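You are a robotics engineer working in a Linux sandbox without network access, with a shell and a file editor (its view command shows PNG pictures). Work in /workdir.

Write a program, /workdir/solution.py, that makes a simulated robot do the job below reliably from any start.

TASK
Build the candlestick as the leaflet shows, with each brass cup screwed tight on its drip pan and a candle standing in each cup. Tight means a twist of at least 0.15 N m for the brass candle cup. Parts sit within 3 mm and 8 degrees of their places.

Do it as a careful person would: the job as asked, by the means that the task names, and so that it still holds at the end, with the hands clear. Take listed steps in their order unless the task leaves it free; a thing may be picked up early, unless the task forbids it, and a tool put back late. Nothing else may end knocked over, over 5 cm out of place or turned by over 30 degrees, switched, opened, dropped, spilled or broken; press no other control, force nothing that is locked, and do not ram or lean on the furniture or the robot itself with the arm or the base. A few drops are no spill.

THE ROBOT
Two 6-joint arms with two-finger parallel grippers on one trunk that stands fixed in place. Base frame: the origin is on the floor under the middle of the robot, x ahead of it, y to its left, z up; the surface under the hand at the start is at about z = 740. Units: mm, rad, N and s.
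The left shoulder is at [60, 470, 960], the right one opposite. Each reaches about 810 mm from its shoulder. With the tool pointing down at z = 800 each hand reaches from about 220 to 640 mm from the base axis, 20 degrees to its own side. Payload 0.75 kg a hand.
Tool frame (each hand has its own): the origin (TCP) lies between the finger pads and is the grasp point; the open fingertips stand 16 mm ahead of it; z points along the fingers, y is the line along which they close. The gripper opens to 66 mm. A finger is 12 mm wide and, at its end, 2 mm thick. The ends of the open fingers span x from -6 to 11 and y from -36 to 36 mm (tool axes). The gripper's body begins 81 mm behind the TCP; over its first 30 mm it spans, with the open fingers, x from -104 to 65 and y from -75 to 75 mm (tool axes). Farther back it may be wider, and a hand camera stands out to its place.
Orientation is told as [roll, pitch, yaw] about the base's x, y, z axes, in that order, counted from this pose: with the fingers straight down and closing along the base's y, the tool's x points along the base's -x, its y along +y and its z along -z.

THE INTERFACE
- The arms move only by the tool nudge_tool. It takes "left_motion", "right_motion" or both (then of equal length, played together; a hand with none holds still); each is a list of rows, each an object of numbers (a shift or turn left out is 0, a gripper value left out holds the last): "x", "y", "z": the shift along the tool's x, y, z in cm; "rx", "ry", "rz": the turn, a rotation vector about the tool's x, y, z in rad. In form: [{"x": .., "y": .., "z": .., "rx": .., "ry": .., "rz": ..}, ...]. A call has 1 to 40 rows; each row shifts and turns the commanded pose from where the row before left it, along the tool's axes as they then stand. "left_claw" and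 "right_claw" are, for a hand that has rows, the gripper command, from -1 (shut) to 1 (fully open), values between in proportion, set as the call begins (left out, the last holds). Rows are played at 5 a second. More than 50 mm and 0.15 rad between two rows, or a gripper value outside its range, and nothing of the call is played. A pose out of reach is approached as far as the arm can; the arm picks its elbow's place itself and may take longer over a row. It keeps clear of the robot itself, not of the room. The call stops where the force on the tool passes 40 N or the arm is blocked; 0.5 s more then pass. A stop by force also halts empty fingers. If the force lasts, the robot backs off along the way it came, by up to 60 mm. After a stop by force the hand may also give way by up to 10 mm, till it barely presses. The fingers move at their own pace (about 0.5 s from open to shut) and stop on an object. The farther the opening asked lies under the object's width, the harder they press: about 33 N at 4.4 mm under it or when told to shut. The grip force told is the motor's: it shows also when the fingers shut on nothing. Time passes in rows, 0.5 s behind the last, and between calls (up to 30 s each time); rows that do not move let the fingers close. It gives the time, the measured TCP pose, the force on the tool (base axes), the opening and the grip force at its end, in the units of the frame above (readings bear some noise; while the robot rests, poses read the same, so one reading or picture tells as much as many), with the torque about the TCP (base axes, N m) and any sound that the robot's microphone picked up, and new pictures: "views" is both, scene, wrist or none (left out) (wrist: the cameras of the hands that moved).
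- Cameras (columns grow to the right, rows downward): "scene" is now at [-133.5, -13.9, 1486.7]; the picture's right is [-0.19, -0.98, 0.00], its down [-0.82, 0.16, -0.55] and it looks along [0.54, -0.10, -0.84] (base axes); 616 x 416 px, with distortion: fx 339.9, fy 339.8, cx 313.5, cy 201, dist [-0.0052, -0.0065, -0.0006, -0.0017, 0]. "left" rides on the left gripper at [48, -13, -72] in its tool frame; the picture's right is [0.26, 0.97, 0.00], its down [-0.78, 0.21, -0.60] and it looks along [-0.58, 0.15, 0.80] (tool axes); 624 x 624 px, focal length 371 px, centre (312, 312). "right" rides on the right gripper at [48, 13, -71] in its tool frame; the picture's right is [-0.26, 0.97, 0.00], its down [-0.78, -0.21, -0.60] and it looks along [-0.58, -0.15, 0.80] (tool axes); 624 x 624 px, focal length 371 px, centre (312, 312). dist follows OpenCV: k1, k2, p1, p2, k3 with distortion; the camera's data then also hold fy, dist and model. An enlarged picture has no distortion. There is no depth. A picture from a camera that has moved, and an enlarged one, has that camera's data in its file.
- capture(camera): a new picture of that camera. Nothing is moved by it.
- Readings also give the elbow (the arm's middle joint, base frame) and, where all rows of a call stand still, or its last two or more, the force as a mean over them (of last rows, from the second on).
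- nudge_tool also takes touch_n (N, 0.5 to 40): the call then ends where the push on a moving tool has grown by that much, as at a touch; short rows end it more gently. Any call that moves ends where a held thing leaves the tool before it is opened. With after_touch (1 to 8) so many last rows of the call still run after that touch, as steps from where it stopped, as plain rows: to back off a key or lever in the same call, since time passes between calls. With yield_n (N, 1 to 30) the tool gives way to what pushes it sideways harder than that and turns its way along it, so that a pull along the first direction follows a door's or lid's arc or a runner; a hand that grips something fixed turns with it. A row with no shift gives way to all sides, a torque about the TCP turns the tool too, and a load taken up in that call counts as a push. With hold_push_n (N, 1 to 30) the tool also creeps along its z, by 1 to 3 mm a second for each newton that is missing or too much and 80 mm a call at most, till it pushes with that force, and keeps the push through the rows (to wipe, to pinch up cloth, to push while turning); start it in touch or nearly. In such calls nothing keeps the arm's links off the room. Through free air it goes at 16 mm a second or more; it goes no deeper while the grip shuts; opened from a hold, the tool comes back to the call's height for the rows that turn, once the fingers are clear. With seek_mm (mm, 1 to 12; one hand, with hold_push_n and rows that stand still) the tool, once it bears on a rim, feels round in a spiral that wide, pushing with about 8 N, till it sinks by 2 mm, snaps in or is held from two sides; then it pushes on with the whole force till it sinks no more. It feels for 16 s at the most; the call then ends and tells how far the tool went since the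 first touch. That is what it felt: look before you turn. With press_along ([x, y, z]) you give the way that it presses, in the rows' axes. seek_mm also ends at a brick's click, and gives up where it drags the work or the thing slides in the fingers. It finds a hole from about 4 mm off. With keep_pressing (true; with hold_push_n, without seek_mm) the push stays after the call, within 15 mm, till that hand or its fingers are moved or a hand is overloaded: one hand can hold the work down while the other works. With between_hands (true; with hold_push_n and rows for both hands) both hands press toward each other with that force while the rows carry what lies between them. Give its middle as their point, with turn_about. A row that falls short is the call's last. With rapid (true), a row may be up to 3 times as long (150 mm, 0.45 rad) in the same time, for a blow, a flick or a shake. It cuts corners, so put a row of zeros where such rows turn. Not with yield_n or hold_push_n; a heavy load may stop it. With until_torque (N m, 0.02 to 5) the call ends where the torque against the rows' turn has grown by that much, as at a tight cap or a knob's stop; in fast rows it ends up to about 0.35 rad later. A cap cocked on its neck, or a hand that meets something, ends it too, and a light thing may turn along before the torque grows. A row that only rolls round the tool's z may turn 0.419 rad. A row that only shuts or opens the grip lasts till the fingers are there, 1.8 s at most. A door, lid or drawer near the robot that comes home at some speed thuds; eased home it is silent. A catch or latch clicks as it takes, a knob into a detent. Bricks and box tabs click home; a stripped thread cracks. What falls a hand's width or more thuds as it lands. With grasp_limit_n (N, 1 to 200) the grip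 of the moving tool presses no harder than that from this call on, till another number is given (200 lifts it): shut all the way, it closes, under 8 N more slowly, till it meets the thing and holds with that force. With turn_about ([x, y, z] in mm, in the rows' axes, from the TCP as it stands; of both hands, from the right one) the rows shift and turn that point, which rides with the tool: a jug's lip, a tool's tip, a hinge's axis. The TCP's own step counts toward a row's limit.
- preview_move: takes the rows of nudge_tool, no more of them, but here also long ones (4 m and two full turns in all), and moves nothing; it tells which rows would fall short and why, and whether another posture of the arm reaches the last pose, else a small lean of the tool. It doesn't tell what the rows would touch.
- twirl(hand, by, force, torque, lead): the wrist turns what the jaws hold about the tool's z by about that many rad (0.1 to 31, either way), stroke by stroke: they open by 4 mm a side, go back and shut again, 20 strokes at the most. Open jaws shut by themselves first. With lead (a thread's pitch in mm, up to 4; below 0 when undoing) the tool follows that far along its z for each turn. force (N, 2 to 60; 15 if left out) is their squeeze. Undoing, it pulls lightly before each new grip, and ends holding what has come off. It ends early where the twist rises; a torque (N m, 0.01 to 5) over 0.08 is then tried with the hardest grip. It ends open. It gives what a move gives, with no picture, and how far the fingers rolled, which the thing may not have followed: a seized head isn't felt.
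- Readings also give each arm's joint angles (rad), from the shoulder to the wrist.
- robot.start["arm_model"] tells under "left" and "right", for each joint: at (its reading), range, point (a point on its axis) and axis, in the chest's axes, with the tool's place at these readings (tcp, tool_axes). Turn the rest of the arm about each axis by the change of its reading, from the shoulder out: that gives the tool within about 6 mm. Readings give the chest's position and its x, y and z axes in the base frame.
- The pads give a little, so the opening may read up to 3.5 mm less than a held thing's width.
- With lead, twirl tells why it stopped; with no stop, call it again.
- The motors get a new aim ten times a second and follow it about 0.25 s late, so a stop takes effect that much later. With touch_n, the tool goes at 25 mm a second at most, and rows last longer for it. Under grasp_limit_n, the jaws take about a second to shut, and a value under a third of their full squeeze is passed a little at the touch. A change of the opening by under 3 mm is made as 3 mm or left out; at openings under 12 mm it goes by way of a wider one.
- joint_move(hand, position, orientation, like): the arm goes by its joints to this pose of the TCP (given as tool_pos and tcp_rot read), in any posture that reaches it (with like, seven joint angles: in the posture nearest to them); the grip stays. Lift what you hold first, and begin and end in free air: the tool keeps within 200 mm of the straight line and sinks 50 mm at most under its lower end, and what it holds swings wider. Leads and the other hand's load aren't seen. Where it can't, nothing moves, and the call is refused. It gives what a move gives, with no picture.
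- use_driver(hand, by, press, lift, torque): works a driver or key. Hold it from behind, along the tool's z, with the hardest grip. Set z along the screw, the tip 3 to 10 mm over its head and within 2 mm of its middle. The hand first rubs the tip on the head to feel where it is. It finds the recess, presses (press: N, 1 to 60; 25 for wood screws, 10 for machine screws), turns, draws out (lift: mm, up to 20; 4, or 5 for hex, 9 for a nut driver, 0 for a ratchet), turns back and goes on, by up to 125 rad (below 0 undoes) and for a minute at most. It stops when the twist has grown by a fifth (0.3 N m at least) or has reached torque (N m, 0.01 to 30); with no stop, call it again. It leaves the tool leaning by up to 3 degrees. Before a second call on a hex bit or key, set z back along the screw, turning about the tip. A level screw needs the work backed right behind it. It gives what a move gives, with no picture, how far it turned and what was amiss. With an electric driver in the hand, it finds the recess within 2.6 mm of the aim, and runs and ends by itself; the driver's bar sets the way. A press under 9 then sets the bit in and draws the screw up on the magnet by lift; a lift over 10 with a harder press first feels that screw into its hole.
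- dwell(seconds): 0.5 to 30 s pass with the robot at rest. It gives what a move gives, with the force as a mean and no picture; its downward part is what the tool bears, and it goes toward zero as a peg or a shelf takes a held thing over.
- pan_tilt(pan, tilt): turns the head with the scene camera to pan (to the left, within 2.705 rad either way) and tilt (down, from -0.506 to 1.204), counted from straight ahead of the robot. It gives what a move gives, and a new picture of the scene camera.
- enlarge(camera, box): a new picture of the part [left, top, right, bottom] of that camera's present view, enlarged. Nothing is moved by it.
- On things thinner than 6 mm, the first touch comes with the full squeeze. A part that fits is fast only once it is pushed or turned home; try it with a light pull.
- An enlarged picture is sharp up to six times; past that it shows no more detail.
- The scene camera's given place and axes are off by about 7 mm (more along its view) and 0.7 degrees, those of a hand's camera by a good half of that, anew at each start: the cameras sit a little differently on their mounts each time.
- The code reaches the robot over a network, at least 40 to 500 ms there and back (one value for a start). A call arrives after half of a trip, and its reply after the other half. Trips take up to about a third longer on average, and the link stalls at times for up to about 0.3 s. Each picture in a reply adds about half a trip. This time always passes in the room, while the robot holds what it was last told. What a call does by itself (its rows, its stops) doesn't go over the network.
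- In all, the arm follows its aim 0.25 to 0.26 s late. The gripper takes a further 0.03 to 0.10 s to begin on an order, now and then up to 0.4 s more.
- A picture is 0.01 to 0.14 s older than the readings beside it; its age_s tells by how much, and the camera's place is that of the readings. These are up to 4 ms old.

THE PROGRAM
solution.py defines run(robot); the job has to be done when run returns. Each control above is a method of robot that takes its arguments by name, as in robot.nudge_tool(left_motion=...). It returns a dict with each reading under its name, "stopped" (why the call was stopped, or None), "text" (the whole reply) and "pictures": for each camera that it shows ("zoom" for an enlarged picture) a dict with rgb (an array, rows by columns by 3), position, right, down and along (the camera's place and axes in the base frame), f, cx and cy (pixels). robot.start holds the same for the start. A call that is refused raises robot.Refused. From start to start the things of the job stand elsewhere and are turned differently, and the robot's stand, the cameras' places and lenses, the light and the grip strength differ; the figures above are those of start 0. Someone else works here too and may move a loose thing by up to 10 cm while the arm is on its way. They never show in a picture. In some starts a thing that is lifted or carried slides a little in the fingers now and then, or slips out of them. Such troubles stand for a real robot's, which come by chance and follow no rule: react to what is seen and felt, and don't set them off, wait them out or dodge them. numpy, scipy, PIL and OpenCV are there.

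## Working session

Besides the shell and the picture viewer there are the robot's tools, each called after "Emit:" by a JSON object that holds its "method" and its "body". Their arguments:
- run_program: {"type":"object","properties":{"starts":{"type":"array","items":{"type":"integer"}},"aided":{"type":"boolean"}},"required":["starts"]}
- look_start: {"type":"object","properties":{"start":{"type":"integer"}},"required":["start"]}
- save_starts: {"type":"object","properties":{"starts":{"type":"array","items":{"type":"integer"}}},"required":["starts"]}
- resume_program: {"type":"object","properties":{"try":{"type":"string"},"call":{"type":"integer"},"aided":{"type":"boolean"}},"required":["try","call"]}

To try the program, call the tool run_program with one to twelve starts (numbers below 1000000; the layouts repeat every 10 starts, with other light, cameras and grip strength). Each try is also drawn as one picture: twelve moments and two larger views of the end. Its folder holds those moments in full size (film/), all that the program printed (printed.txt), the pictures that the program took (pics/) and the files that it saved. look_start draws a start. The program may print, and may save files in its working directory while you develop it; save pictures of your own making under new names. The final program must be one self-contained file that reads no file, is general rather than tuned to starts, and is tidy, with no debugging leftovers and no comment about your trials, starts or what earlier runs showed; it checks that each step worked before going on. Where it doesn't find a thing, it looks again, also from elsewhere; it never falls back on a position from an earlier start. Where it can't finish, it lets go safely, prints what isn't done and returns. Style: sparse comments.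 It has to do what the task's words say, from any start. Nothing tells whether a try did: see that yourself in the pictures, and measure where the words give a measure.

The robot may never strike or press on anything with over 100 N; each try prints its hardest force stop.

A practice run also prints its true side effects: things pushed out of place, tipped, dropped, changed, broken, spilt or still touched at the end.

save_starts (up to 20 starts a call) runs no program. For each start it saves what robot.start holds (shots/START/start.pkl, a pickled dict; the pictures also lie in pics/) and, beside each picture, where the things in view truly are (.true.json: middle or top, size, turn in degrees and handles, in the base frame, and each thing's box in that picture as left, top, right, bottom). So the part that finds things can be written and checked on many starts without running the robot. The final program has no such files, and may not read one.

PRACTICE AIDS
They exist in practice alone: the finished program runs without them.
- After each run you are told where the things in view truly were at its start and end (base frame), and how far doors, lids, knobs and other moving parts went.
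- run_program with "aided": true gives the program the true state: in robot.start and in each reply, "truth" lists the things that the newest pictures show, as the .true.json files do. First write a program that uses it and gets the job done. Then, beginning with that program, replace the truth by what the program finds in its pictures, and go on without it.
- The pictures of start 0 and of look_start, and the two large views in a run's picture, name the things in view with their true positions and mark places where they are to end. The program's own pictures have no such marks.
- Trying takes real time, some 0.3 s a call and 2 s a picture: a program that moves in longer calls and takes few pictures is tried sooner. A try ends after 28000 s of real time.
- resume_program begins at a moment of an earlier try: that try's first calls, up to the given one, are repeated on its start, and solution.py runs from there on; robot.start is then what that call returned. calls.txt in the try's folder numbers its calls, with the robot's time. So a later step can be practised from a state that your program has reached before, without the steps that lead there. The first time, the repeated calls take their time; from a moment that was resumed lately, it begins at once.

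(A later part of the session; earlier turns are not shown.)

```bash
cd /workdir; cat dev/h_plan.py dev/c_shapes.py
```

```text
# ---------------------------------------------------------------- room around the gripper

# Boxes in the tool frame: x from, x to, half width (for the fingers: beyond their inner face), z from, z to, whether it widens backwards.
FINGERS = np.array([(-5, 5, 1.5, -40, 16, 1), (-31, 21, 32, -80, -40, 0)])
BODY = np.array([(-33, 30, 76, -106, -78, 0), (-108, -30, 28, -140, -95, 0), (26, 64, 30, -100, -64, 0), (-42, 42, 42, -245, -100, 0)])
PLATFORM_FRONT, PLATFORM_TOP = 160.0, 845.0
NOTHING = np.zeros((0, 4))


def box_gap(G, boxes, spheres):
    """For each tool frame, the least distance between the boxes and the spheres."""
    low, high = G[:, :3, 3].min(0) - (260, 260, 90), G[:, :3, 3].max(0) + (260, 260, 300)
    spheres = spheres[((spheres[:, :3] > low) & (spheres[:, :3] < high)).all(1)].astype(np.float32)
    if not len(spheres):
        return np.full(len(G), 99.0)
    G = G.astype(np.float32)
    x, y, z = (G[:, :3, :3].transpose(0, 2, 1) @ (spheres[:, :3].T - G[:, :3, 3:])).transpose(1, 0, 2)
    y, least = np.abs(y), np.float32(1e6)
    for x0, x1, half, z0, z1, widens in boxes.astype(np.float32):
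        level = np.clip(z, z0, z1)
        if widens:
            x0, x1, half = x0 - 0.346 * (z1 - level), x1 + 0.209 * (z1 - level), half + 0.407 * (z1 - level)
        least = np.minimum(least, ((x - np.clip(x, x0, x1)) ** 2 + np.maximum(y - half, 0) ** 2) * (1 - 0.14 * widens) + (z - level) ** 2)
    return (np.sqrt(least) - spheres[:, 3]).min(1).astype(float)


def room(hand, q, opening, spheres, between=NOTHING, load=NOTHING):
    """Least clearance at each posture; `between` may lie between the fingers, `load` rides in the tool frame."""
    G = hand.pose(q)
    boxes = np.vstack([FINGERS + (0, 0, opening / 2, 0, 0, 0), BODY])
    X = G[:, :3, :3] @ np.vstack([grid(b[:2], (-b[2], b[2]), b[3:5]) for b in boxes[1:]]).T + G[:, :3, 3:]
    gaps = [box_gap(G, boxes, spheres), box_gap(G, BODY, between), 1.5 * (X[:, 2].min(1) - TABLE),
            np.maximum(X[:, 0] - PLATFORM_FRONT, X[:, 2] - PLATFORM_TOP).min(1)]
    elbow, wrist, _ = links(hand.name, q + hand.linkage.bias[:6])
    tall = np.vstack([spheres, between])
    tall = tall[tall[:, 2] + tall[:, 3] > min(wrist[:, 2].min(), elbow[:, 2].min()) - 80]
    if len(tall):
        along, offset = (elbow - wrist)[:, None] / FORE, tall[:, :3] - wrist[:, None]
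        offset = offset - along * np.clip((offset * along).sum(2, keepdims=True), 0, FORE)
        gaps.append((np.linalg.norm(offset, axis=2) - tall[:, 3] - 45).min(1))
    if len(load):
        for_each = [np.c_[apply(T, load[:, :3]), load[:, 3]] for T in G]
        gaps.append([min(gap(L, spheres[np.abs(spheres[:, :3] - L[0, :3]).max(1) < 190]), (L[:, 2] - L[:, 3]).min() - TABLE + 8) for L in for_each])
    return np.min(gaps, 0)


def raised(hand, T, level):
    """The tool frame lifted to that height, and drawn in where the arm is too short."""
    T = shifted(T, UP * max(level - T[2, 3], 0))
    w = T[:3, 3] - WRIST * T[:3, 2] - SHOULDER[hand.name]
    excess = norm(w[:2]) - np.sqrt(max(592 ** 2 - w[2] ** 2, 1e4))
    return shifted(T, -max(excess, 0) * unit(w * (1, 1, 0))) if T[2, 3] <= level + 1 else T


def route(hand, goal, opening, spheres, load=NOTHING):
    """The lowest joint path to the goal that keeps clear of the spheres."""
    start, end, best = hand.T, hand.solve(goal), (-1e9, None)
    for level in (0, 835, 865, 900, 940, 990, 1050, 1110):
        if 0 < level < min(start[2, 3], goal[2, 3]) + 5:
            continue
        up = hand.line(start, raised(hand, start, level)) if level else [hand.q]
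        down = hand.line(goal, raised(hand, goal, level))[::-1] if level else [end]
        path = np.vstack([hand.q, up, np.linspace(up[-1], down[0], int(np.abs(up[-1] - down[0]).max() / 0.035) + 2), down, end])
        X = hand.pose(path)[:, :3, 3]
        gaps = room(hand, path, opening, spheres, load=load)
        needed = np.minimum.reduce([np.full(len(X), 20.0), gaps[0] - 2 + 0.25 * np.linalg.norm(X - X[0], axis=1),
                                    gaps[-1] - 2 + 0.25 * np.linalg.norm(X - X[-1], axis=1)])
        spare = min((gaps - needed).min(), 200 * (leeway(path).min() - min(leeway(path[[0, -1]]).min(), 0) + 0.06))
        if spare >= 0:
            return path
        best = max(best, (spare, path), key=lambda b: b[0])
    if best[0] < -9:
        raise Trouble("no free way for the %s hand" % hand.name)
    return best[1]


class Ground:
    """Where the table is bare, and spheres over whatever else stands on it, from the scene camera's view."""
    STEP = 14.0

    def __init__(self, view, colours, bodies):
        covered = view.silhouette(bodies)
        bare = cv2.morphologyEx(colours.bare.astype(np.uint8), cv2.MORPH_OPEN, np.ones((3, 3), np.uint8))
        _, labels, sizes, _ = cv2.connectedComponentsWithStats(bare, connectivity=4)
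        self.top = np.zeros_like(bare)
        cv2.fillConvexPoly(self.top, cv2.convexHull(cv2.findNonZero(np.uint8(labels == 1 + sizes[1:, 4].argmax()))), 1)
        near = cv2.dilate(covered, np.ones((7, 7), np.uint8)) | cv2.dilate(covered, np.ones((41, 41), np.uint8)) & ~colours.coloured
        inner = cv2.erode(self.top, np.ones((13, 13), np.uint8)) > 0
        clutter = (near == 0) & (bare == 0) & (inner | colours.coloured & (colours.light > 0.6))
        rims = cv2.morphologyEx(np.log(colours.light + 0.1), cv2.MORPH_GRADIENT, np.ones((3, 3), np.uint8)) > 0.12
        rims &= (cv2.erode(self.top, np.ones((21, 21), np.uint8)) > 0) & (cv2.dilate(covered, np.ones((61, 61), np.uint8)) == 0)
        rims &= cv2.dilate(np.uint8(clutter & (colours.coloured | (colours.light < 0.3))), np.ones((15, 15), np.uint8)) == 0
        clutter |= cv2.morphologyEx(np.uint8(rims), cv2.MORPH_CLOSE, np.ones((45, 45), np.uint8)) > 0
        clutter = cv2.morphologyEx(np.uint8(clutter), cv2.MORPH_OPEN, np.ones((5, 5), np.uint8))
        self.clutter = cv2.morphologyEx(clutter, cv2.MORPH_CLOSE, np.ones((9, 9), np.uint8))
        self.view = View(self.top[..., None], view.f, *view.c, view.T)
        self.cells = np.stack(np.meshgrid(*[np.arange(a, b, self.STEP) for a, b in BENCH.T], [TABLE], indexing="ij"), -1)[:, :, 0]
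        self.refresh(view.T)

    def marked(self, mask, X):
        uv = np.clip(np.round(self.view.project(X)).astype(int), 0, (self.view.w - 1, self.view.h - 1))
        return mask[uv[..., 1], uv[..., 0]] > 0

    def refresh(self, camera):
        self.view.T = camera
        above = self.cells[:, :, None] + UP * np.array([2, 8, 14, 21, 28, 35])[:, None]
        height = 7 * np.cumprod(self.marked(self.clutter, above), 2).sum(2)
        self.spheres = balls(self.cells[height > 0] + UP * (height[height > 0, None] - 7), 7)

    def block(self, X):
        cv2.circle(self.clutter, tuple(int(c) for c in self.view.project(X * (1, 1, 0) + UP * (TABLE + 5))), 22, 1, -1)

    def carries(self, X, radius):
        rim = X[..., None, :] * (1, 1, 0) + ring(radius, TABLE, 12)
        return (self.marked(self.top, rim) & on_bench(rim)).all(-1)


# ---------------------------------------------------------------- grasps

Grasp = namedtuple("Grasp", "G height width opening mass")


class Grasps:
    """Tool frames in the part's own frame; grasps of one family differ only by a turn that leaves the part the same."""

    def __init__(self, kind, spins, leans, heights, ahead, width, margin, roll=0.0):
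        self.width, self.opening, self.mass = width, min(width + margin, 66), kind.mass
        table = grid(spins, sorted({s * lean for lean in leans for s in (1, -1)}), heights)
        R = turns(2, np.radians(table[:, 0])) @ turns(1, np.radians(table[:, 1])) @ DOWNWARD @ rot_z(roll)
        G = frames(UP * table[:, 2:] - ahead * R[..., 2], R)
        clear = box_gap(G, BODY, kind.spheres) > 5
        self.G, self.table = G[clear], table[clear]

    def __getitem__(self, i):
        return Grasp(self.G[i], self.table[i, 2], self.width, self.opening, self.mass)

    @lru_cache(None)
    def families(self, symmetry):
        keys = np.c_[self.table[:, 0] % (360 / symmetry) if symmetry else 0 * self.table[:, 0], self.table[:, 1:]]
        return np.unique(keys, axis=0, return_inverse=True)[1].ravel()


@lru_cache(None)
def grasp_sets(kind, rest):
    """The usual grasps, then those for far or cramped places."""
    height, ahead, width, spins = kind.grip
    if kind is FOOT:
        return [Grasps(kind, spins, (20, 28, 36, 44, 50), (60, 75, 90), ahead, width, 26)]
    if rest == UPRIGHT:
        fine = np.arange(0, 360, 7.5) if len(spins) > 8 else np.add.outer(spins, (-7, 0, 7)).ravel()
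        heights = (height, height + {CANDLE: 8, CUP: 4, SPACER: 5}.get(kind, 0))
        return [Grasps(kind, spins, (0, 10, 20, 28, 36, 44, 50, 56), [height], ahead, width, 17),
                Grasps(kind, fine, (0, 6, 12, 18, 24, 29) + tuple(range(33, 61, 3)), set(heights), ahead, width, 10)]
    if rest == UPSIDE_DOWN:
        return [Grasps(kind, spins, (124, 130, 136), [kind.height / 2], ahead, width, 17)]
    spins, ahead = spins if kind.symmetry == 2 else ROUND, max(ahead, 21.3 - kind.side)
    sets = [Grasps(kind, spins, (44, 50, 56, 62, 75, 90, 105, 120), [height], ahead, width, 17),
            Grasps(kind, spins, range(48, 140, 6), (0.7 * height, height, 1.17 * height), ahead, width, 9)]
    if kind in (CUP, SPACER):
        sets.append(Grasps(kind, range(0, 360, 6), [90], [kind.height / 2], ahead, kind.height, 12, np.pi / 2))
    return sets


def rate(hand, G, grasp, spheres, hover, between=NOTHING, wanted=True, lenience=0.0, lifting=True):
    """Cost of working at each tool frame, coming from `hover` away; infinite where it can't be done."""
    cost = np.full(len(G), np.inf)
    tilt = np.arccos(np.clip(-G[:, 2, 2], -1, 1))
    tips = G[:, 2, 3] - TABLE - np.abs(G[:, 2, :3]) @ (5, grasp.opening / 2, 16) + 2 * lenience
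    index = np.flatnonzero(wanted & (tilt < 1.1 + lenience) & (np.abs(G[:, 2, 1]) < 0.2 + 0.05 * lenience) & (tips > 1))
    G, tilt = G[index], tilt[index]
    q, above = hand.solve(G), hand.solve(frames(G[:, :3, 3] + np.broadcast_to(hover, (len(cost), 3))[index], G[:, :3, :3]))
    spare, excess = np.minimum(leeway(q), leeway(above)) + 0.012 * lenience, lifting * strain(q, grasp.mass) - hand.strength
    ok = (spare > 0) & (np.abs(q - above).max(1) < 0.8 + lenience) & (excess < 0)
    if ok.any():
        gaps = room(hand, np.vstack([q[ok], above[ok]]), grasp.opening, spheres, between).reshape(2, -1).min(0) + 2 * lenience
        glance = np.arccos(np.clip(0.58 * G[ok, 2, 0] - 0.8 * G[ok, 2, 2], -1, 1))
        cost[index[ok]] = np.where(gaps > min(0.26 * (grasp.opening - grasp.width), 4.5), (tilt[ok] / 0.7) ** 2 + 0.04 / (spare[ok] + 0.03)
                                   + 2 * np.maximum(glance - 0.65, 0) ** 2 + (10 / np.maximum(gaps, 2)) ** 1.5
                                   + 30 * np.maximum(excess[ok] + 0.05, 0), np.inf)
    return cost


def overload(hand, G, grasp):
    """How much nearer to the shoulder the part should be, for the arm to lift it with ease."""
    excess = strain(hand.solve(G), grasp.mass) - hand.strength
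    return np.where(excess > -0.025, (excess + 0.05) / STRAIN_PER_MM, 0)


def best_pair(first, second, families):
    """The cheapest two grasps of one family: their cost and their indices."""
    least = np.full(families.max() + 1, np.inf)
    np.minimum.at(least, families, second)
    i = (first + least[families]).argmin()
    return first[i] + least[families[i]], i, np.where(families == families[i], second, np.inf).argmin()

# ---------------------------------------------------------------- shapes of the parts

IRON, BRASS, WAX, STEEL, BLACK, LINE = range(6)


def ring(r, z, n=32, x=0.0, phase=0.0):
    a = phase + np.arange(n) * 2 * np.pi / n
    return np.stack([x + r * np.cos(a), r * np.sin(a), np.full(n, float(z))], 1)


def square(side, z):
    return ring(side / np.sqrt(2), z, 4, phase=np.pi / 4)


def lathe(profile, n=32, x=0.0):
    return np.vstack([ring(r, z, n, x) for r, z in profile])


def grid(xs, ys, zs):
    return np.array([(x, y, z) for x in xs for y in ys for z in zs], float)


def balls(centres, r):
    return np.c_[centres, np.full(len(centres), float(r))]


def column(r, low, high, x=0.0):
    return balls([(x, 0, z) for z in np.linspace(low, high, int((high - low) / r) + 2)], r)


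class Shape:
    """Convex pieces (points, stuff) and inner outlines (points, piece, side they show on, near or far half, pixels per mm needed)."""

    def __init__(self, pieces, loops=(), roughness=0.1):
        self.V = np.vstack([p[0] for p in list(pieces) + list(loops)])
        ends = np.cumsum([0] + [len(p[0]) for p in list(pieces) + list(loops)])
        spans = list(zip(ends[:-1], ends[1:]))
        self.pieces = [(a, b, p[1]) for (a, b), p in zip(spans, pieces)]
        self.loops = [(a, b) + tuple(p[1:]) for (a, b), p in zip(spans[len(pieces):], loops)]
        self.middle = (self.V.min(0) + self.V.max(0)) / 2
        self.radius = float(np.linalg.norm(self.V - self.middle, axis=1).max())
        self.stuff, self.roughness = pieces[0][1], roughness


class Kind:
    """A kind of part: its shape, spheres that cover it, its turn symmetry (0: round) and where the fingers take it.

    grip is (height on the axis, how far ahead of the TCP that point lies, width, turns of the closing line in degrees).
    """

    def __init__(self, name, shape, spheres, symmetry, grip, count=1, side=None, mass=0.03):
        self.name, self.shape, self.spheres, self.symmetry = name, shape, np.vstack(spheres), symmetry
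        self.grip, self.count, self.side, self.mass = grip, count, side, mass
        self.height = float(shape.V[:, 2].max())


def stud(top, length, x=0.0):
    return lathe([(2.89, top - length), (2.89, top - 1.0), (2.09, top)], 12, x), STEEL


def arm_kind(name, low, high, reach, seat, top, path, grip):
    """The origin is under the hub; the path is the middle line of one strap."""
    pieces = [(lathe([(10.5, 0), (12.9, 2.36), (12.9, high - low - 1.6), (11.3, high - low)], 24), IRON)]
    path = np.array(path) - [0, low]
    k = np.r_[0, np.cumsum(np.linalg.norm(np.diff(path, axis=0), axis=1) ** 0.5)]
    line = CubicSpline(k, path, bc_type="natural")(np.linspace(0, k[-1], 13))
    along = np.gradient(line, axis=0, edge_order=2)
    across = along[:, ::-1] * [-1, 1] / np.linalg.norm(along, axis=1)[:, None]
    seat, top = seat - low, top - low
    spheres = [column(13.5, 7, high - low - 7)]
    for s in (1, -1):
        cuts = [[[s * q[0], y, q[1]] for q in (p + 2.24 * n, p - 2.24 * n) for y in (-7.8, 7.8)] for p, n in zip(line, across)]
        pieces += [(np.array(a + b), IRON) for a, b in zip(cuts, cuts[1:])]
        pieces += [(lathe([(7.8, seat - 7.1), (11.9, seat - 3.1), (11.9, seat)], 24, s * reach), IRON), stud(top, top - seat, s * reach)]
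        spheres += [balls(np.c_[s * line[1:, 0], np.zeros(12), line[1:, 1]], 8.5),
                    [(s * reach, 0, seat - 5, 12), (s * reach, 0, top - 5, 5)]]
    kind = Kind(name, Shape(pieces, [(square(10.84, high - low), 0, 1, 0, 0)]), spheres, 2, grip, side=8.0, mass=0.29)
    kind.reach, kind.seat, kind.hub, kind.stud = reach, seat, high - low, top - seat
    return kind


ROUND = range(0, 360, 15)
POST_TOP, POST_SQUARE, POST_BASE = 157.4, 138.0, 22.0
FOOT = Kind("foot", Shape([(lathe([(63.2, 0), (62.7, 6.9), (45, 14.0), (25, 19.9), (12, POST_BASE)], 48), IRON),
                           (np.vstack([square(9.63, POST_BASE), square(9.63, POST_SQUARE), square(5.62, 143.1)]), IRON),
                           stud(POST_TOP, 14.3)]),
            [balls(ring(50, -2, 20), 14.5), balls(ring(28, -2, 8), 22), [(0, 0, 0, 24)], column(7, 26, 151)],
            4, (70, 0, 9.6, range(0, 360, 90)))
BALL = Kind("ball", Shape([(lathe([(14.3, 0), (17.1, 5), (19.3, 10), (20.2, 15), (20.8, 20), (20.2, 25), (19.6, 30),
                                   (16.3, 37.4), (7.7, 40)]), IRON)], [(square(10.8, 40), 0, 1, 0, 0)]),
            [[(0, 0, 20, 22)]], 4, (20, 10, 41, ROUND), side=20.6, mass=0.29)
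SPACER = Kind("spacer", Shape([(lathe(zip((11, 12.5, 13.1, 13.3, 13.5, 13.3, 13.1, 12.5, 11), np.linspace(0, 34, 9)), 8), BRASS)],
                              [(square(10.85, 34), 0, 1, 0, 0)]),
              [column(14, 8, 26)], 4, (18, 6, 25, np.arange(22.5, 360, 45)), side=12.4, mass=0.11)
LONG = arm_kind("long arm", 30.04, 46.6, 117.9, 44.55, 57.4, [(10, 38.6), (25, 36), (45, 21.6), (65, 7.5), (85, 2.7), (105.3, 9),
                                                              (114.7, 22), (118, 39)], (8.5, 9, 25.8, (0, 180)))
SHORT = arm_kind("short arm", 22.04, 54.6, 81.9, 34.7, 47.2, [(10, 30.9), (20, 28.2), (34, 15), (47, 5.1), (60, 1.9), (75.7, 9),
                                                              (80.4, 19), (82.2, 30)], (24, 8, 25.8, ROUND))
PAN = Kind("pan", Shape([(lathe([(14, 0), (25.05, 2.8), (26.1, 10.8)]), IRON)],
                        [(ring(24.5, 10.8), 0, 1, 0, 2), (ring(26.1, 10.8), 0, 1, 1, 2), (ring(23.6, 4.55), 0, 1, -1, 0),
                         (ring(3.63, 2.9, 12), 0, 1, 0, 0)]),
           [balls(ring(18, 5, 10), 9), [(0, 0, 2, 9)]], 0, (8, 11.5, 52, ROUND), 5)
CUP = Kind("cup", Shape([(lathe([(10.3, 0), (10.3, 6.9)], 24), BRASS), (lathe([(10.3, 6.9), (13.1, 11.9), (13.3, 34.4)], 24), BRASS)],
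                        [(ring(12, 34.4, 24), 1, 1, 0, 0), (ring(13.3, 34.4, 24), 1, 1, 1, 2)]),
           [column(14, 9, 26)], 0, (24, 6.5, 26.5, ROUND), 5, side=13.3)
CANDLE = Kind("candle", Shape([(lathe([(9, 0), (10.4, 4), (10.4, 71.9), (4.1, 78.9)], 24), WAX)], [(ring(10.4, 71.9, 24), 0, 1, 1, 0)]),
              [column(11, 8, 72), [(0, 0, 82, 4)]], 0, (58, 2, 20.8, ROUND), 5, side=10.4)
RACK = Kind("rack", Shape([(grid(np.clip((x - 24, x + 24), -114.5, 114.5), (-17.8, 17.8), (0, 20)), WAX) for x in range(-96, 97, 48)]
                          + [(grid((s * 114.5, s * 136.5), (-12, 12), (0, 3)), IRON) for s in (1, -1)],
                          [(ring(11.2, 20, 16, 48 * (k - 2)), k, 1, 0, 0) for k in range(5)], roughness=1.2),
            [balls(grid(np.linspace(-108.5, 108.5, 21), (-11.8, 11.8), (5, 14)), 6), balls(grid(np.linspace(-108.5, 108.5, 15), [0], [14]), 6),
             balls(grid((-131, -120, 120, 131), (-6, 6), [-1]), 7)], 2, None)
LEAFLET = Kind("leaflet", Shape([(grid((0, 2), (-210, 210), (1, 297)) @ rot_y(np.pi / 6).T, STEEL)], roughness=2.0),
               [balls(grid([27], range(-200, 201, 25), range(10, 290, 25)) @ rot_y(np.pi / 6).T, 30)], 1, None)
KINDS = (FOOT, BALL, LONG, SPACER, SHORT, PAN, CUP, CANDLE, RACK, LEAFLET)


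def section(z, back, front, inner, outer):
    return [[x, y, z] for x in (back, front) for y in (inner, outer)]


def jaws(width, *sections):
    return Shape([(np.array(sum(piece, [])) * [1, s, 1] + [0, s * width / 2, 0], BLACK) for s in (1, -1) for piece in sections])


def blades(width):
    return jaws(width, (section(16, -5, 5, -0.05, 1.5), [[-23.7, 4.9, -38], [14.8, 4.9, -38], [16.3, 23.5, -38], [-23.7, 23.5, -38]]))


def roots(width):
    return jaws(width, (section(-36, -23, 15, 4.5, 24), section(-40, -24.5, 18, 4.5, 27), section(-47, -26.5, 21, 4.5, 30),
                        section(-54, -29, 21, 5, 31), section(-60, -31, 17, 5, 32)),
                (section(-60, -31, 17, 5, 32), section(-78, -31, 15, 5, 32)))
```

```bash
cd /workdir; cat dev/d_edges.py
```

```text
# ---------------------------------------------------------------- pictures and edge fitting

class View:
    """A picture as brightness and yellowness, with the lens and the camera's frame."""

    def __init__(self, rgb, f, cx, cy, T):
        self.rgb, self.f, self.c, self.T = rgb, f, np.array([cx, cy]), T
        self.h, self.w = rgb.shape[:2]
        self._layers = None

    @classmethod
    def of(cls, pic):
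        T = frame(pic["position"], np.stack([pic["right"], pic["down"], pic["along"]], 1))
        T[:3, :3] = Rotation.from_matrix(T[:3, :3]).as_matrix()
        return cls(np.ascontiguousarray(pic["rgb"][..., :3]), pic["f"], pic["cx"] - 0.5, pic["cy"] - 0.5, T)

    @classmethod
    def stitched(cls, pics, f):
        tiles = [cls.of(pic) for pic in pics]
        low = np.min([-v.c / v.f for v in tiles], 0)
        size = ((np.max([([v.w, v.h] - v.c) / v.f for v in tiles], 0) - low) * f).astype(int)
        rgb = np.zeros((size[1], size[0], 3), np.uint8)
        for v in tiles:
            M = np.c_[np.eye(2) * f / v.f, -f * (low + v.c / v.f)]
            cv2.warpAffine(v.rgb, M, tuple(size), rgb, cv2.INTER_LINEAR, cv2.BORDER_TRANSPARENT)
        return cls(rgb, f, *(-low * f), tiles[0].T)

    @property
    def layers(self):
        if self._layers is None:
            c = cv2.GaussianBlur(self.rgb.astype(np.float32), (0, 0), 0.7)
            self._layers = cv2.transform(c, np.float32([[0.33, 0.42, 0.25], [0.6, 0.4, -1.0]]))
        return self._layers

    def pixel(self, P):
        return self.c + self.f * P[..., :2] / np.maximum(P[..., 2:], 5.0)

    def project(self, X):
        return self.pixel(apply(inv(self.T), X))

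    def ray(self, uv):
        d = (np.asarray(uv, float) - self.c) / self.f
        return np.concatenate([d, np.ones(d.shape[:-1] + (1,))], -1) @ self.T[:3, :3].T

    def on_plane(self, uv, z):
        d = self.ray(uv)
        return self.T[:3, 3] + d * (z - self.T[2, 3]) / d[..., 2:]

    def inside(self, uv, rim=3):
        return (uv[..., 0] > rim) & (uv[..., 0] < self.w - 1 - rim) & (uv[..., 1] > rim) & (uv[..., 1] < self.h - 1 - rim)

    def silhouette(self, bodies, scale=1.0, corner=(0, 0), size=None):
        mask = np.zeros(size or (round(self.h * scale), round(self.w * scale)), np.uint8)
        for shape, T in bodies:
            P = apply(T, shape.V)
            uv = np.round(np.clip((self.pixel(P) + 0.5) * scale - 0.5 - corner, -9000, 9000) * 8).astype(np.int32)
            for a, b, stuff in shape.pieces:
                if P[a:b, 2].min() > 5 or stuff == BLACK:
                    cv2.fillConvexPoly(mask, cv2.convexHull(uv[a:b]), 1, cv2.LINE_8, 3)
        return mask

    def sample(self, uv, image=None):
        uv = np.asarray(uv, np.float32)
        image = self.layers if image is None else image
        out = cv2.remap(image, uv.reshape(len(uv), -1, 2), None, cv2.INTER_LINEAR, borderMode=cv2.BORDER_REPLICATE)
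        return out.reshape(uv.shape[:-1] + image.shape[2:])


class Outline:
    """Points on the visible edges of bodies (shape, frame in the camera); the first `count` bodies give points."""

    def __init__(self, view, bodies, count, step=5.0, margin=2.0):
        polygons, halves = [], {}
        for k, (shape, T) in enumerate(bodies):
            P = apply(T, shape.V)
            uv = view.pixel(P)
            first = len(polygons)
            for a, b, stuff in shape.pieces:
                ok = P[a:b, 2].min() > 5 or stuff == BLACK
                hull = a + cv2.convexHull(uv[a:b].astype(np.float32), returnPoints=False)[:, 0]
                polygons.append((k, hull, uv[hull], stuff, norm(P[a:b].mean(0)), -1, ok))
            eye = inv(T)[:3, 3]
            for a, b, piece, side, half, finest in shape.loops if k < count else ():
                middle = shape.V[a:b].mean(0)
                sight = eye - middle
                if side * sight[2] > 0.25 * norm(sight) and polygons[first + piece][6] and view.f > finest * norm(sight):
                    loop = np.arange(a, b)
                    if cv2.contourArea(uv[loop].astype(np.float32), True) < 0:
                        loop = loop[::-1]
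                    halves[len(polygons)] = half * (shape.V[loop] - middle) @ sight >= 0
                    polygons.append((k, loop, uv[loop], LINE, 0.0, first + piece, True))
        self.label = np.full((view.h, view.w), -1, np.int16)
        for i in sorted(range(len(polygons)), key=lambda i: -polygons[i][4]):
            if polygons[i][5] < 0 and polygons[i][6]:
                corners = np.round(np.clip(polygons[i][2], -9000, 9000) * 8).astype(np.int32)
                cv2.fillConvexPoly(self.label, corners, i, cv2.LINE_8, 3)
        rows = []
        for i, (k, index, uv, stuff, _, host, ok) in enumerate(polygons):
            if k >= count or not ok:
                continue
            side = np.roll(uv, -1, 0) - uv
            size = np.maximum(np.hypot(*side.T), 1e-6)
            arc = np.r_[0, np.cumsum(size)]
            s = np.arange(step / 2, min(arc[-1], 4000), step)
            j = np.searchsorted(arc, s) - 1
            if i in halves:
                s, j = s[halves[i][j]], j[halves[i][j]]
            mix = (s - arc[j]) / size[j]
            rows.append(np.c_[uv[j] + side[j] * mix[:, None], side[j, 1] / size[j], -side[j, 0] / size[j],
                              index[j], np.roll(index, -1)[j], mix, np.full((len(s), 4), (k, stuff, i, host))])
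        rows = np.vstack(rows) if rows else np.zeros((0, 11))
        rows = rows[view.inside(rows[:, :2], margin + 3)]
        stuffs = np.array([p[3] for p in polygons] + [-1])
        owners = np.array([p[0] for p in polygons] + [-1])

        def label_at(offset):
            at = np.round(rows[:, :2] + offset * rows[:, 2:4]).astype(int)
            return self.label[at[:, 1], at[:, 0]]

        inner, outer, rim = label_at(-1.5), label_at(margin), label_at(0.9)
        body, stuff, piece, host = rows[:, 7:].T.astype(int)
        shown = (owners[inner] == body) & (stuffs[inner] == stuff) & (label_at(0) >= 0)
        behind = np.array([p[4] for p in polygons] + [1e9])
        dark = np.isin(stuffs, (IRON, BLACK))
        clear = lambda j: (j < 0) | ((behind[j] > behind[piece]) & (stuffs[j] != stuff) & ~(dark[j] & dark[piece]))
        keep = np.where(host < 0, shown & clear(outer) & (clear(rim) | (rim == piece)), (inner == host) & (outer == host))
        if bodies[0][0].stuff == IRON and len(rows):
            light, yellow = view.sample(rows[:, :2] - 2 * rows[:, 2:4]).T
            keep &= yellow < 0.55 * (light + 10)
        rows = rows[keep]
        self.owner = owners
        self.uv, self.normal = rows[:, :2], rows[:, 2:4]
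        self.a, self.b, self.mix = rows[:, 4].astype(int), rows[:, 5].astype(int), rows[:, 6:7]
        self.body, self.stuff = rows[:, 7].astype(int), rows[:, 8].astype(int)
        self.X = np.zeros((len(rows), 3))
        for k in range(count):
            m = self.body == k
            V = bodies[k][0].V
            self.X[m] = V[self.a[m]] * (1 - self.mix[m]) + V[self.b[m]] * self.mix[m]


def edge_strength(inner, outer, stuff):
    """How well the step from the inner to the outer colour suits an edge of that stuff."""
    level = 0.5 * (inner[..., 0] + outer[..., 0]) + 25
    light = (outer[..., 0] - inner[..., 0]) / level
    yellow = (inner[..., 1] - outer[..., 1]) / level
    stuff = stuff.reshape((-1,) + (1,) * (light.ndim - 1))
    dark = np.hypot(np.maximum(light, -0.35 * light), 0.8 * np.minimum(yellow, 0))
    gold = np.hypot(np.maximum(yellow, 0), 0.35 * light)
    return np.where((stuff == BRASS) | (stuff == WAX), gold,
                    np.where((stuff == LINE) | (stuff == STEEL), np.hypot(light, 0.7 * yellow), dark))


def best_shift(view, line, reach):
    """The shift of the whole outline, in pixels, that puts it on edges, and how well it does."""
    pick = np.unique(np.linspace(0, len(line.uv) - 1, 140).astype(int))
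    stride = max(1.5, reach / 20)
    grid = np.arange(-reach, reach + 0.1, stride)
    shifts = np.stack(np.meshgrid(grid, grid), -1).reshape(-1, 2)
    shifts = shifts[np.hypot(*shifts.T) <= reach]
    at = line.uv[pick, None] + shifts
    off = line.normal[pick, None] * max(1.5, 0.8 * stride)
    strength = edge_strength(view.sample(at - off), view.sample(at + off), line.stuff[pick])
    score = (strength / (strength + 0.15) * view.inside(at)).mean(0) * (1 - 0.12 * (shifts ** 2).sum(1) / reach ** 2)
    return shifts[np.argmax(score)], float(score.max())


def find_edges(view, line, reach):
    """For each outline point: how far along its normal the edge lies, and a weight."""
    steps = np.arange(-int(reach) - 2, int(reach) + 3)
    at = line.uv[:, None] + line.normal[:, None] * steps[:, None]
    side = line.normal[:, None, ::-1] * [-1.3, 1.3]
    strip = (view.sample(at - side) + view.sample(at) + view.sample(at + side)) / 3
    strength = edge_strength(strip[:, :-2], strip[:, 2:], line.stuff)
    slope = np.linalg.norm((strip[:, 2:] - strip[:, :-2]) * np.float32([1, 0.7]), axis=2)
    peak = (slope[:, 1:-1] >= slope[:, :-2]) & (slope[:, 1:-1] >= slope[:, 2:])
    merit = strength[:, 1:-1] / (strength[:, 1:-1] + 0.25) * peak * np.exp(-0.5 * (steps[2:-2] / (0.7 * reach)) ** 2)
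    j = merit.argmax(1) + 1
    i = np.arange(len(j))
    before, here, after = slope[i, j - 1], slope[i, j], slope[i, j + 1]
    offset = steps[j + 1] + np.clip(0.5 * (before - after) / np.minimum(before - 2 * here + after, -1e-6), -0.5, 0.5)
    weight = np.clip((strength[i, j] - 0.035) / 0.12, 0, 1) * peak[i, j - 1]
    return offset, weight


def edge_rows(view, line, frames):
    """Change of each point's normal offset with a small move (shift, turn) of its body in its own axes."""
    J = np.zeros((len(line.uv), 6))
    for k, T in enumerate(frames):
        m = line.body == k
        P = apply(T, line.X[m])
        n = line.normal[m]
        g = view.f / P[:, 2:] * np.c_[n, -(n * P[:, :2]).sum(1) / P[:, 2]] @ T[:3, :3]
        J[m] = np.c_[g, np.cross(line.X[m], g)]
    return J


class Fit:
    """Frame T of a rigid group in the camera; H and v say what the edges alone tell about a small move from it."""

    def __init__(self, T, H, v, count, points):
        self.T, self.H, self.v, self.count, self.points = T, H, v, count, points
        self.share, self.believed = count / max(points, 1), False


def fit_edges(view, group, T, prior, hiding=(), search=0.0, reaches=(7, 5, 3, 2.5, 2)):
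    """Fits a group [(shape, frame in the group)] whose frame in the camera is near T; prior is a 6 x 6 information matrix."""
    start = T

    def outline(T):
        return Outline(view, [(s, T @ F) for s, F in group] + list(hiding), len(group), step)

    size = max(norm(apply(F, s.middle)) * 0.3 + s.radius for s, F in group) * view.f / max(T[2, 3], 40)
    step = float(np.clip(size / 18, 2.5, 7))
    grain = float(np.clip(0.35 * view.f / norm(T[:3, 3]), 1, 1.7)) if group[0][0].stuff != BLACK else 1.0
    for index, reach in enumerate(((None,) if search else ()) + tuple(reaches)):
        line = outline(T)
        if len(line.uv) < 10:
            return Fit(start, np.zeros((6, 6)), np.zeros(6), 0, 0)
        for k, (_, F) in enumerate(group):
            line.X[line.body == k] = apply(F, line.X[line.body == k])
        line.body[:] = 0
        J = edge_rows(view, line, [T])
        if reach is None:
            offset = line.normal @ best_shift(view, line, search)[0]
            weight, reach = np.ones(len(offset)), 1e3
        else:
            reach *= grain
            offset, weight = find_edges(view, line, reach)
        moved, move = untwist(inv(start) @ T), np.zeros(6)
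        noise = max(0.6, 0.3 * min(reach, 6)) * np.sqrt(max(1.0, len(offset) / 40))
        for scale in (1.0, 0.5, 0.35, 0.35):
            w = weight / (1 + ((offset - J @ move) / (scale * reach)) ** 2) ** 2 / noise ** 2
            H, v = (J.T * w) @ J, (J.T * w) @ offset
            move = np.linalg.solve(H + prior, v - prior @ moved)
        T = T @ twist(move)
    good = (np.abs(offset - J @ move) < grain) & (weight > 0.3)
    return Fit(T, H, v - H @ move, int(good.sum()), len(good))


def spread(*sigmas):
    return np.diag(1 / np.array(sigmas, float) ** 2)
```

```bash
cd /workdir; cat dev/e_find.py; cat pt.py
```

```text
# ---------------------------------------------------------------- finding parts on the table

BENCH = np.array([[190.0, -520.0], [830.0, 620.0]])
UPRIGHT, LYING, UPSIDE_DOWN = range(3)


def on_bench(X, rim=0.0):
    return ((X[..., :2] > BENCH[0] + rim) & (X[..., :2] < BENCH[1] - rim)).all(-1)


def resting(kind, rest, xy=(0, 0), yaw=0.0):
    """Frame of a part that rests on the table with its middle over xy."""
    R = rot_z(yaw) @ (np.eye(3), rot_x(-np.pi / 2), rot_x(np.pi))[rest]
    middle = R @ kind.shape.middle
    z = kind.side - middle[2] if rest == LYING else -(kind.shape.V @ R[2]).min()
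    return frame((xy[0] - middle[0], xy[1] - middle[1], TABLE + z), R)


def rest_of(T):
    return UPRIGHT if T[2, 2] > 0.7 else UPSIDE_DOWN if T[2, 2] < -0.7 else LYING


def rests_of(kind, anyhow):
    if not anyhow:
        return [LYING if kind is CUP else UPRIGHT]
    return [UPRIGHT] + [LYING] * bool(kind.side) + [UPSIDE_DOWN] * (kind in (PAN, CUP))


def yaw_of(T):
    return heading(T[:3, 2]) - np.pi / 2 if rest_of(T) == LYING else heading(T[:3, 0])


def rested(kind, T):
    return resting(kind, rest_of(T), apply(T, kind.shape.middle), yaw_of(T))


def in_own_axes(T, sigmas):
    """Covariance of a small move of T, given sigmas along and about the axes that T is told in."""
    R = np.kron(np.eye(2), T[:3, :3])
    return R.T @ np.diag(np.square(sigmas)) @ R


class Colours:
    """Maps of how dark, how yellow and how much like the bare table each pixel is."""

    def __init__(self, view):
        rgb = cv2.GaussianBlur(view.rgb, (0, 0), 0.8).astype(np.float32)
        light, yellow, red = cv2.split(cv2.transform(rgb, np.float32([[0.33, 0.42, 0.25], [0.6, 0.4, -1], [1, -1, 0]])))
        yellow, red = yellow / (light + 10), red / (light + 10)
        uv = np.stack(np.meshgrid(np.arange(0, view.w, 6), np.arange(0, view.h, 6)), -1)
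        top = on_bench(view.on_plane(uv, TABLE), 70) & (view.ray(uv)[..., 2] < 0) & (light[::6, ::6] > 45)
        level, tint, flush = np.log(light[::6, ::6] + 1), yellow[::6, ::6], red[::6, ::6]
        top |= top.sum() < 50
        grey = top & (tint < np.percentile(tint[top], 40) + 0.08)
        x, y = uv[..., 0] / view.w - 0.5, uv[..., 1] / view.h - 0.5
        terms = np.stack([x * 0 + 1, x, y, x * x, x * y, y * y], -1)
        base = np.full(level.shape, np.percentile(level[grey], 60))
        for band in (0.3, 0.22, 0.16):
            use = grey & (np.abs(level - base) < band)
            A = terms[use]
            base = terms @ np.linalg.solve(A.T @ A + np.diag([1e-6, 1, 1, 3, 3, 3]), A.T @ level[use])
        self.light = light / cv2.resize(np.exp(base).astype(np.float32), (view.w, view.h))
        yellow, red = yellow - np.median(tint[use]), red - np.median(flush[use])
        self.yellow = np.clip((yellow - 0.16) / 0.2, 0, 1)
        self.dark = np.clip((0.72 - self.light) / 0.25, 0, 1) * (1 - self.yellow)
        size = int(22 * view.f / max(view.T[2, 3] - TABLE, 150) * max(-view.T[2, 2], 0.5)) // 2 * 2 + 1
        self.filled = cv2.morphologyEx(self.dark, cv2.MORPH_CLOSE, np.ones((size, size), np.uint8))
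        self.coloured = (yellow > 0.2) | (np.abs(red) > 0.13)
        self.bare = ~self.coloured & (self.light > 0.62) & (self.light < 1.24)

    def of(self, kind):
        return self.filled if kind is PAN else self.dark if kind.shape.stuff == IRON else self.yellow


def yaws_of(kind, rest):
    period = 2 * np.pi if rest == LYING else np.pi if kind.symmetry == 2 else 0
    steps = period * max(kind.shape.radius, 22) / 11
    return np.linspace(0, period, int(steps) + 1, endpoint=False)


def proposals(view, colour, kind, rests, taken, region):
    """Places where the part's silhouette fits the colour map: (score, frame), best first."""
    height = view.T[2, 3] - TABLE
    cell, scale = max(0.15 * height, 25.0, 0.35 * kind.shape.radius), min(1.0, 0.55 * height / view.f, 14 * height / view.f / kind.shape.radius ** 0.75)
    small = cv2.resize(colour * (1 - 0.6 * taken), None, fx=scale, fy=scale, interpolation=cv2.INTER_AREA)
    pad = 200
    small = cv2.copyMakeBorder(small, pad, pad, pad, pad, cv2.BORDER_CONSTANT)
    to_small = lambda X: (view.project(X) + 0.5) * scale - 0.5
    camera, found = inv(view.T), []
    for x in np.arange(region[0][0], region[1][0], cell) + cell / 2:
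        for y in np.arange(region[0][1], region[1][1], cell) + cell / 2:
            for rest in rests:
                middle = apply(resting(kind, rest, (x, y)), kind.shape.middle)
                depth = apply(camera, middle)[2]
                if depth < 60 or not view.inside(view.project(middle), -20):
                    continue
                at = to_small(middle)
                reach = np.ceil(np.abs(to_small(middle + square(cell + 8, 0)) - at).max(0)).astype(int)
                half = int(1.25 * kind.shape.radius * view.f * scale / depth) + 4
                corner = np.round(at).astype(int) - half
                low, high = corner - reach + pad, corner + reach + 2 * half + 1 + pad
                window = small[max(low[1], 0):high[1], max(low[0], 0):high[0]]
                if window.shape != tuple(high - low)[::-1] or window.sum() < 25:
                    continue
                for yaw in yaws_of(kind, rest):
                    T = resting(kind, rest, (x, y), yaw)
                    mask = view.silhouette([(kind.shape, camera @ T)], scale, corner, (2 * half + 1,) * 2)
                    if window.sum() < 0.4 * mask.sum():
                        break
                    rim = cv2.dilate(mask, np.ones((5, 5), np.uint8)) - mask
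                    score = cv2.matchTemplate(window, np.float32(mask / mask.sum() - rim / rim.sum()), cv2.TM_CCORR)
                    for j, i in np.argwhere((score > 0.2) & (score == cv2.dilate(score, np.ones((7, 7), np.uint8)))):
                        X = view.on_plane((at + (i, j) - reach + 0.5) / scale - 0.5, middle[2])
                        if np.abs(X - middle).max() < cell / 2 + 6:
                            found.append((float(score[j, i]), shifted(T, X - middle)))
    kept = []
    for score, T in sorted(found, key=lambda f: -f[0]):
        near = [K for _, K in kept if norm(apply(K, kind.shape.middle) - apply(T, kind.shape.middle)) < 14]
        if len(near) < 4 and not any(np.trace(K[:3, :3].T @ T[:3, :3]) > 2.97 for K in near):
            kept.append((score, T))
    return kept


def overlapping(view, shape, T, bodies):
    """Those of the bodies (in the camera's frame) that may touch the shape's outline in the picture."""
    P = apply(T, shape.middle)
    kept = []
    for other, F in bodies:
        Q = apply(F, other.middle)
        apart = np.arccos(np.clip(unit(P) @ unit(Q), -1, 1))
        if apart < 1.15 * (shape.radius / norm(P) + other.radius / norm(Q)) + 0.08 or other.stuff == BLACK:
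            kept.append((other, F))
    return kept


def spheres_at(kind, T):
    return np.c_[apply(T, kind.spheres[:, :3]), kind.spheres[:, 3]]


def gap(A, B):
    """Smallest distance between two sets of spheres."""
    if not len(A) or not len(B):
        return 1e3
    return float((np.linalg.norm(A[:, None, :3] - B[:, :3], axis=2) - A[:, 3:] - B[:, 3]).min())


class Sighting:
    """A proposal fitted to the edges; merit weighs edges met and colour covered."""

    def __init__(self, view, colours, kind, T, bodies):
        camera = inv(view.T)
        hiding = overlapping(view, kind.shape, camera @ T, bodies)
        lying, scale = rest_of(T) == LYING, view.f / norm(apply(camera, T[:3, 3]))
        lean = 0.12 if lying and kind is CUP and scale > 1.6 else 0.012
        sight = np.r_[T[:3, :3].T @ (T[:3, 3] - view.T[:3, 3]) * 0.02, 0, 0, 0]
        prior = np.linalg.inv(in_own_axes(T, (5, 5, 1.5, lean, lean, 0.25 if kind.symmetry or lying else 0.01)) + np.outer(sight, sight))
        spins = np.arange(4) * np.pi / 8 if kind.symmetry == 4 and not lying else (0,)
        reach = max(4.0, 6 * scale)
        fitted = lambda F, search, reaches: fit_edges(view, [(kind.shape, np.eye(4))], F, prior, hiding, search, reaches)
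        fits = [fitted(camera @ T @ frame(R=rot_z(spin)), 1.4 * reach * (kind.shape.stuff == IRON), (reach, 0.7 * reach, 3, 2, 2)) for spin in spins]
        for _ in range(2 * (scale > 1.6)):
            best = max(fits, key=lambda f: f.share)
            middle = apply(best.T, kind.shape.middle)
            if 0.2 < best.share < 0.85:
                fits += [fitted(shifted(best.T, -nearer * unit(middle)), 6, (4, 3, 2)) for nearer in (-3, 3, 6)]
        self.kind, self.fit = kind, max(fits, key=lambda f: f.share)
        T = view.T @ self.fit.T
        rest = rest_of(T)
        middle = apply(resting(kind, rest), kind.shape.middle)
        xy = view.on_plane(view.project(apply(T, kind.shape.middle)), middle[2])
        self.T, self.evidence = resting(kind, rest, xy, yaw_of(T)), self.fit.count - self.fit.points / 3
        line = Outline(view, [(kind.shape, self.fit.T)] + hiding, 1, 3)
        shown = (line.owner[line.label] == 0) & (line.label >= 0)
        if kind.shape.stuff == IRON:
            shown &= colours.yellow < 0.9
        self.fill = float(colours.of(kind)[shown].mean()) if shown.any() else 0.0
        self.seen = shown.sum() / max(view.silhouette([(kind.shape, self.fit.T)]).sum(), 1)
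        self.merit = self.fit.share * min(1.0, self.fill / 0.7) * min(1.0, self.seen / 0.7) ** 0.5 * (0.85 if rest == UPSIDE_DOWN else 1)


def leaflet_in(view):
    """The leaflet's frame, from the upper corners of the brightest sheet before the wall."""
    light = view.layers[..., 0]
    band = np.round(view.project(grid([850], range(-250, 250, 5), range(830, 920, 10))))
    paper = np.uint8(light > 0.88 * np.percentile(view.sample(band)[:, 0], 85))
    labels = cv2.connectedComponents(cv2.morphologyEx(paper, cv2.MORPH_CLOSE, np.ones((7, 7), np.uint8)))[1]
    met = view.sample(band, np.float32(labels)).astype(int)
    uv = cv2.findNonZero(np.uint8(labels == np.bincount(met[met > 0]).argmax()))[:, 0]
    left, right = view.on_plane(uv[(uv @ [[1, -1], [1, 1]]).argmin(0)], TABLE + LEAFLET.height)
    R = rot_z(heading(left - right) - np.pi / 2)
    return frame((left + right) / 2 - R @ LEAFLET.shape.middle * 2, R)


def detect(view, wanted, known, hiding=(), region=BENCH, colours=None, barred=lambda X: False):
    """Finds the wanted parts {kind: (how many, rests)} beside the known ones [(kind, frame)]."""
    colours = colours or Colours(view)
    camera, known, found = inv(view.T), list(known), []
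    bodies = lambda: [(kind.shape, camera @ T) for kind, T in known] + list(hiding)
    missing = lambda kind: wanted[kind][0] - sum(s.kind is kind for s in found)
    free = lambda kind, T: not barred(apply(T, kind.shape.middle)) and all(gap(spheres_at(kind, T), spheres_at(*k)) > -7 for k in known)
    for least in (0.72, 0.5):
        taken, sightings = view.silhouette(bodies()).astype(np.float32), []
        for kind, (_, rests) in wanted.items():
            if missing(kind):
                places = [T for _, T in proposals(view, colours.of(kind), kind, rests, taken, region) if free(kind, T)]
                tries = (missing(kind) + 7) * min(4, sum(len(yaws_of(kind, rest)) for rest in rests))
                sightings += [Sighting(view, colours, kind, T, bodies()) for T in places[:tries]]
        for s in sorted(sightings, key=lambda s: -s.merit):
            if s.merit > least and missing(s.kind) and free(s.kind, s.T):
                rivals = [r for r in sightings if r.kind is s.kind and r.merit > 0.7 * s.merit and gap(*[spheres_at(s.kind, o.T) for o in (r, s)]) < -15]
                s = max([s] + [r for r in rivals if rest_of(r.T) != rest_of(s.T) and free(r.kind, r.T)], key=lambda r: r.evidence)
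                found.append(s)
                known.append((s.kind, s.T))
    return found
exec(open('ck.py').read())
import glob,re
def post_turn(view, T, hiding):
    eye = inv(T)[:3, 3] * (1, 1, 0)
    s = np.arange(-9, 9.01, 0.2)
    uv = view.pixel(apply(T, s[:, None, None] * np.cross(UP, unit(eye)) + np.arange(40, 135, 2.0)[:, None] * UP))
    free = (view.inside(uv) & (view.sample(uv, view.silhouette(hiding)) == 0)).all(0)
    if free.sum() < 15 or norm(eye) < 40:
        return None
    profile = np.log(view.sample(uv[:, free])[..., 0] + 10).mean(1)
    slope = np.gradient(profile)
    a, b = np.argmin(slope * (np.abs(s + 5.8) < 2)), np.argmax(slope * (np.abs(s - 5.8) < 2))
    inner, n = profile[a + 4:b - 3], np.arange(1, b - a - 7)
    sums = np.cumsum(inner - inner.mean())[:-1]
    k = np.argmax(sums ** 2 / n / n[::-1])
    contrast = abs(sums[k]) * len(inner) / n[k] / n[::-1][k]
    sharp = abs(inner[min(k+3,len(inner)-1)]-inner[max(k-2,0)])
    share = (k + 4.5) / (b - a)
    turn = np.arctan2(share, 1 - share)
    return wrap(heading(eye) + turn, np.pi / 2), wrap(heading(eye) - turn, np.pi / 2),wrap(heading(eye), np.pi / 2), turn, s[b] - s[a], contrast, sharp, min(-slope[a], slope[b]), free.sum()
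for run in sys.argv[1:]:
    for l in open(f'runs/{run}/log.txt'):
        m=re.match(r'\[(\d+) \d+\] +look .*?foo[\d.!/]+ d\[.*?e\[[^]]*\]y(-?\d+)',l)
        if not m: continue
        n=int(m[1]); job,hand,sought=ck(run,n,'k')
        if job.slots[2].part: break
        job.look(hand,*sought); v=job.view; T=inv(v.T)@job.foot.T
        r=post_turn(v,T,overlapping(v,FOOT.shape,T,job.bodies(hand.camera,job.foot)))
        if r: print(run[-2:],n,'err',m[2],'-> %.0f %.0f %.0f turn %.0f'%tuple(np.degrees([wrap(np.radians(int(m[2]))+x,np.pi/2) for x in r[:3]]+[r[3]])),'width %.1f (%.1f) contrast %.2f sharp %.2f edge %.2f n %d'%(r[4],9.63*(np.cos(r[3])+np.sin(r[3])),*r[5:]),hand.held and hand.held.kind.name)
```

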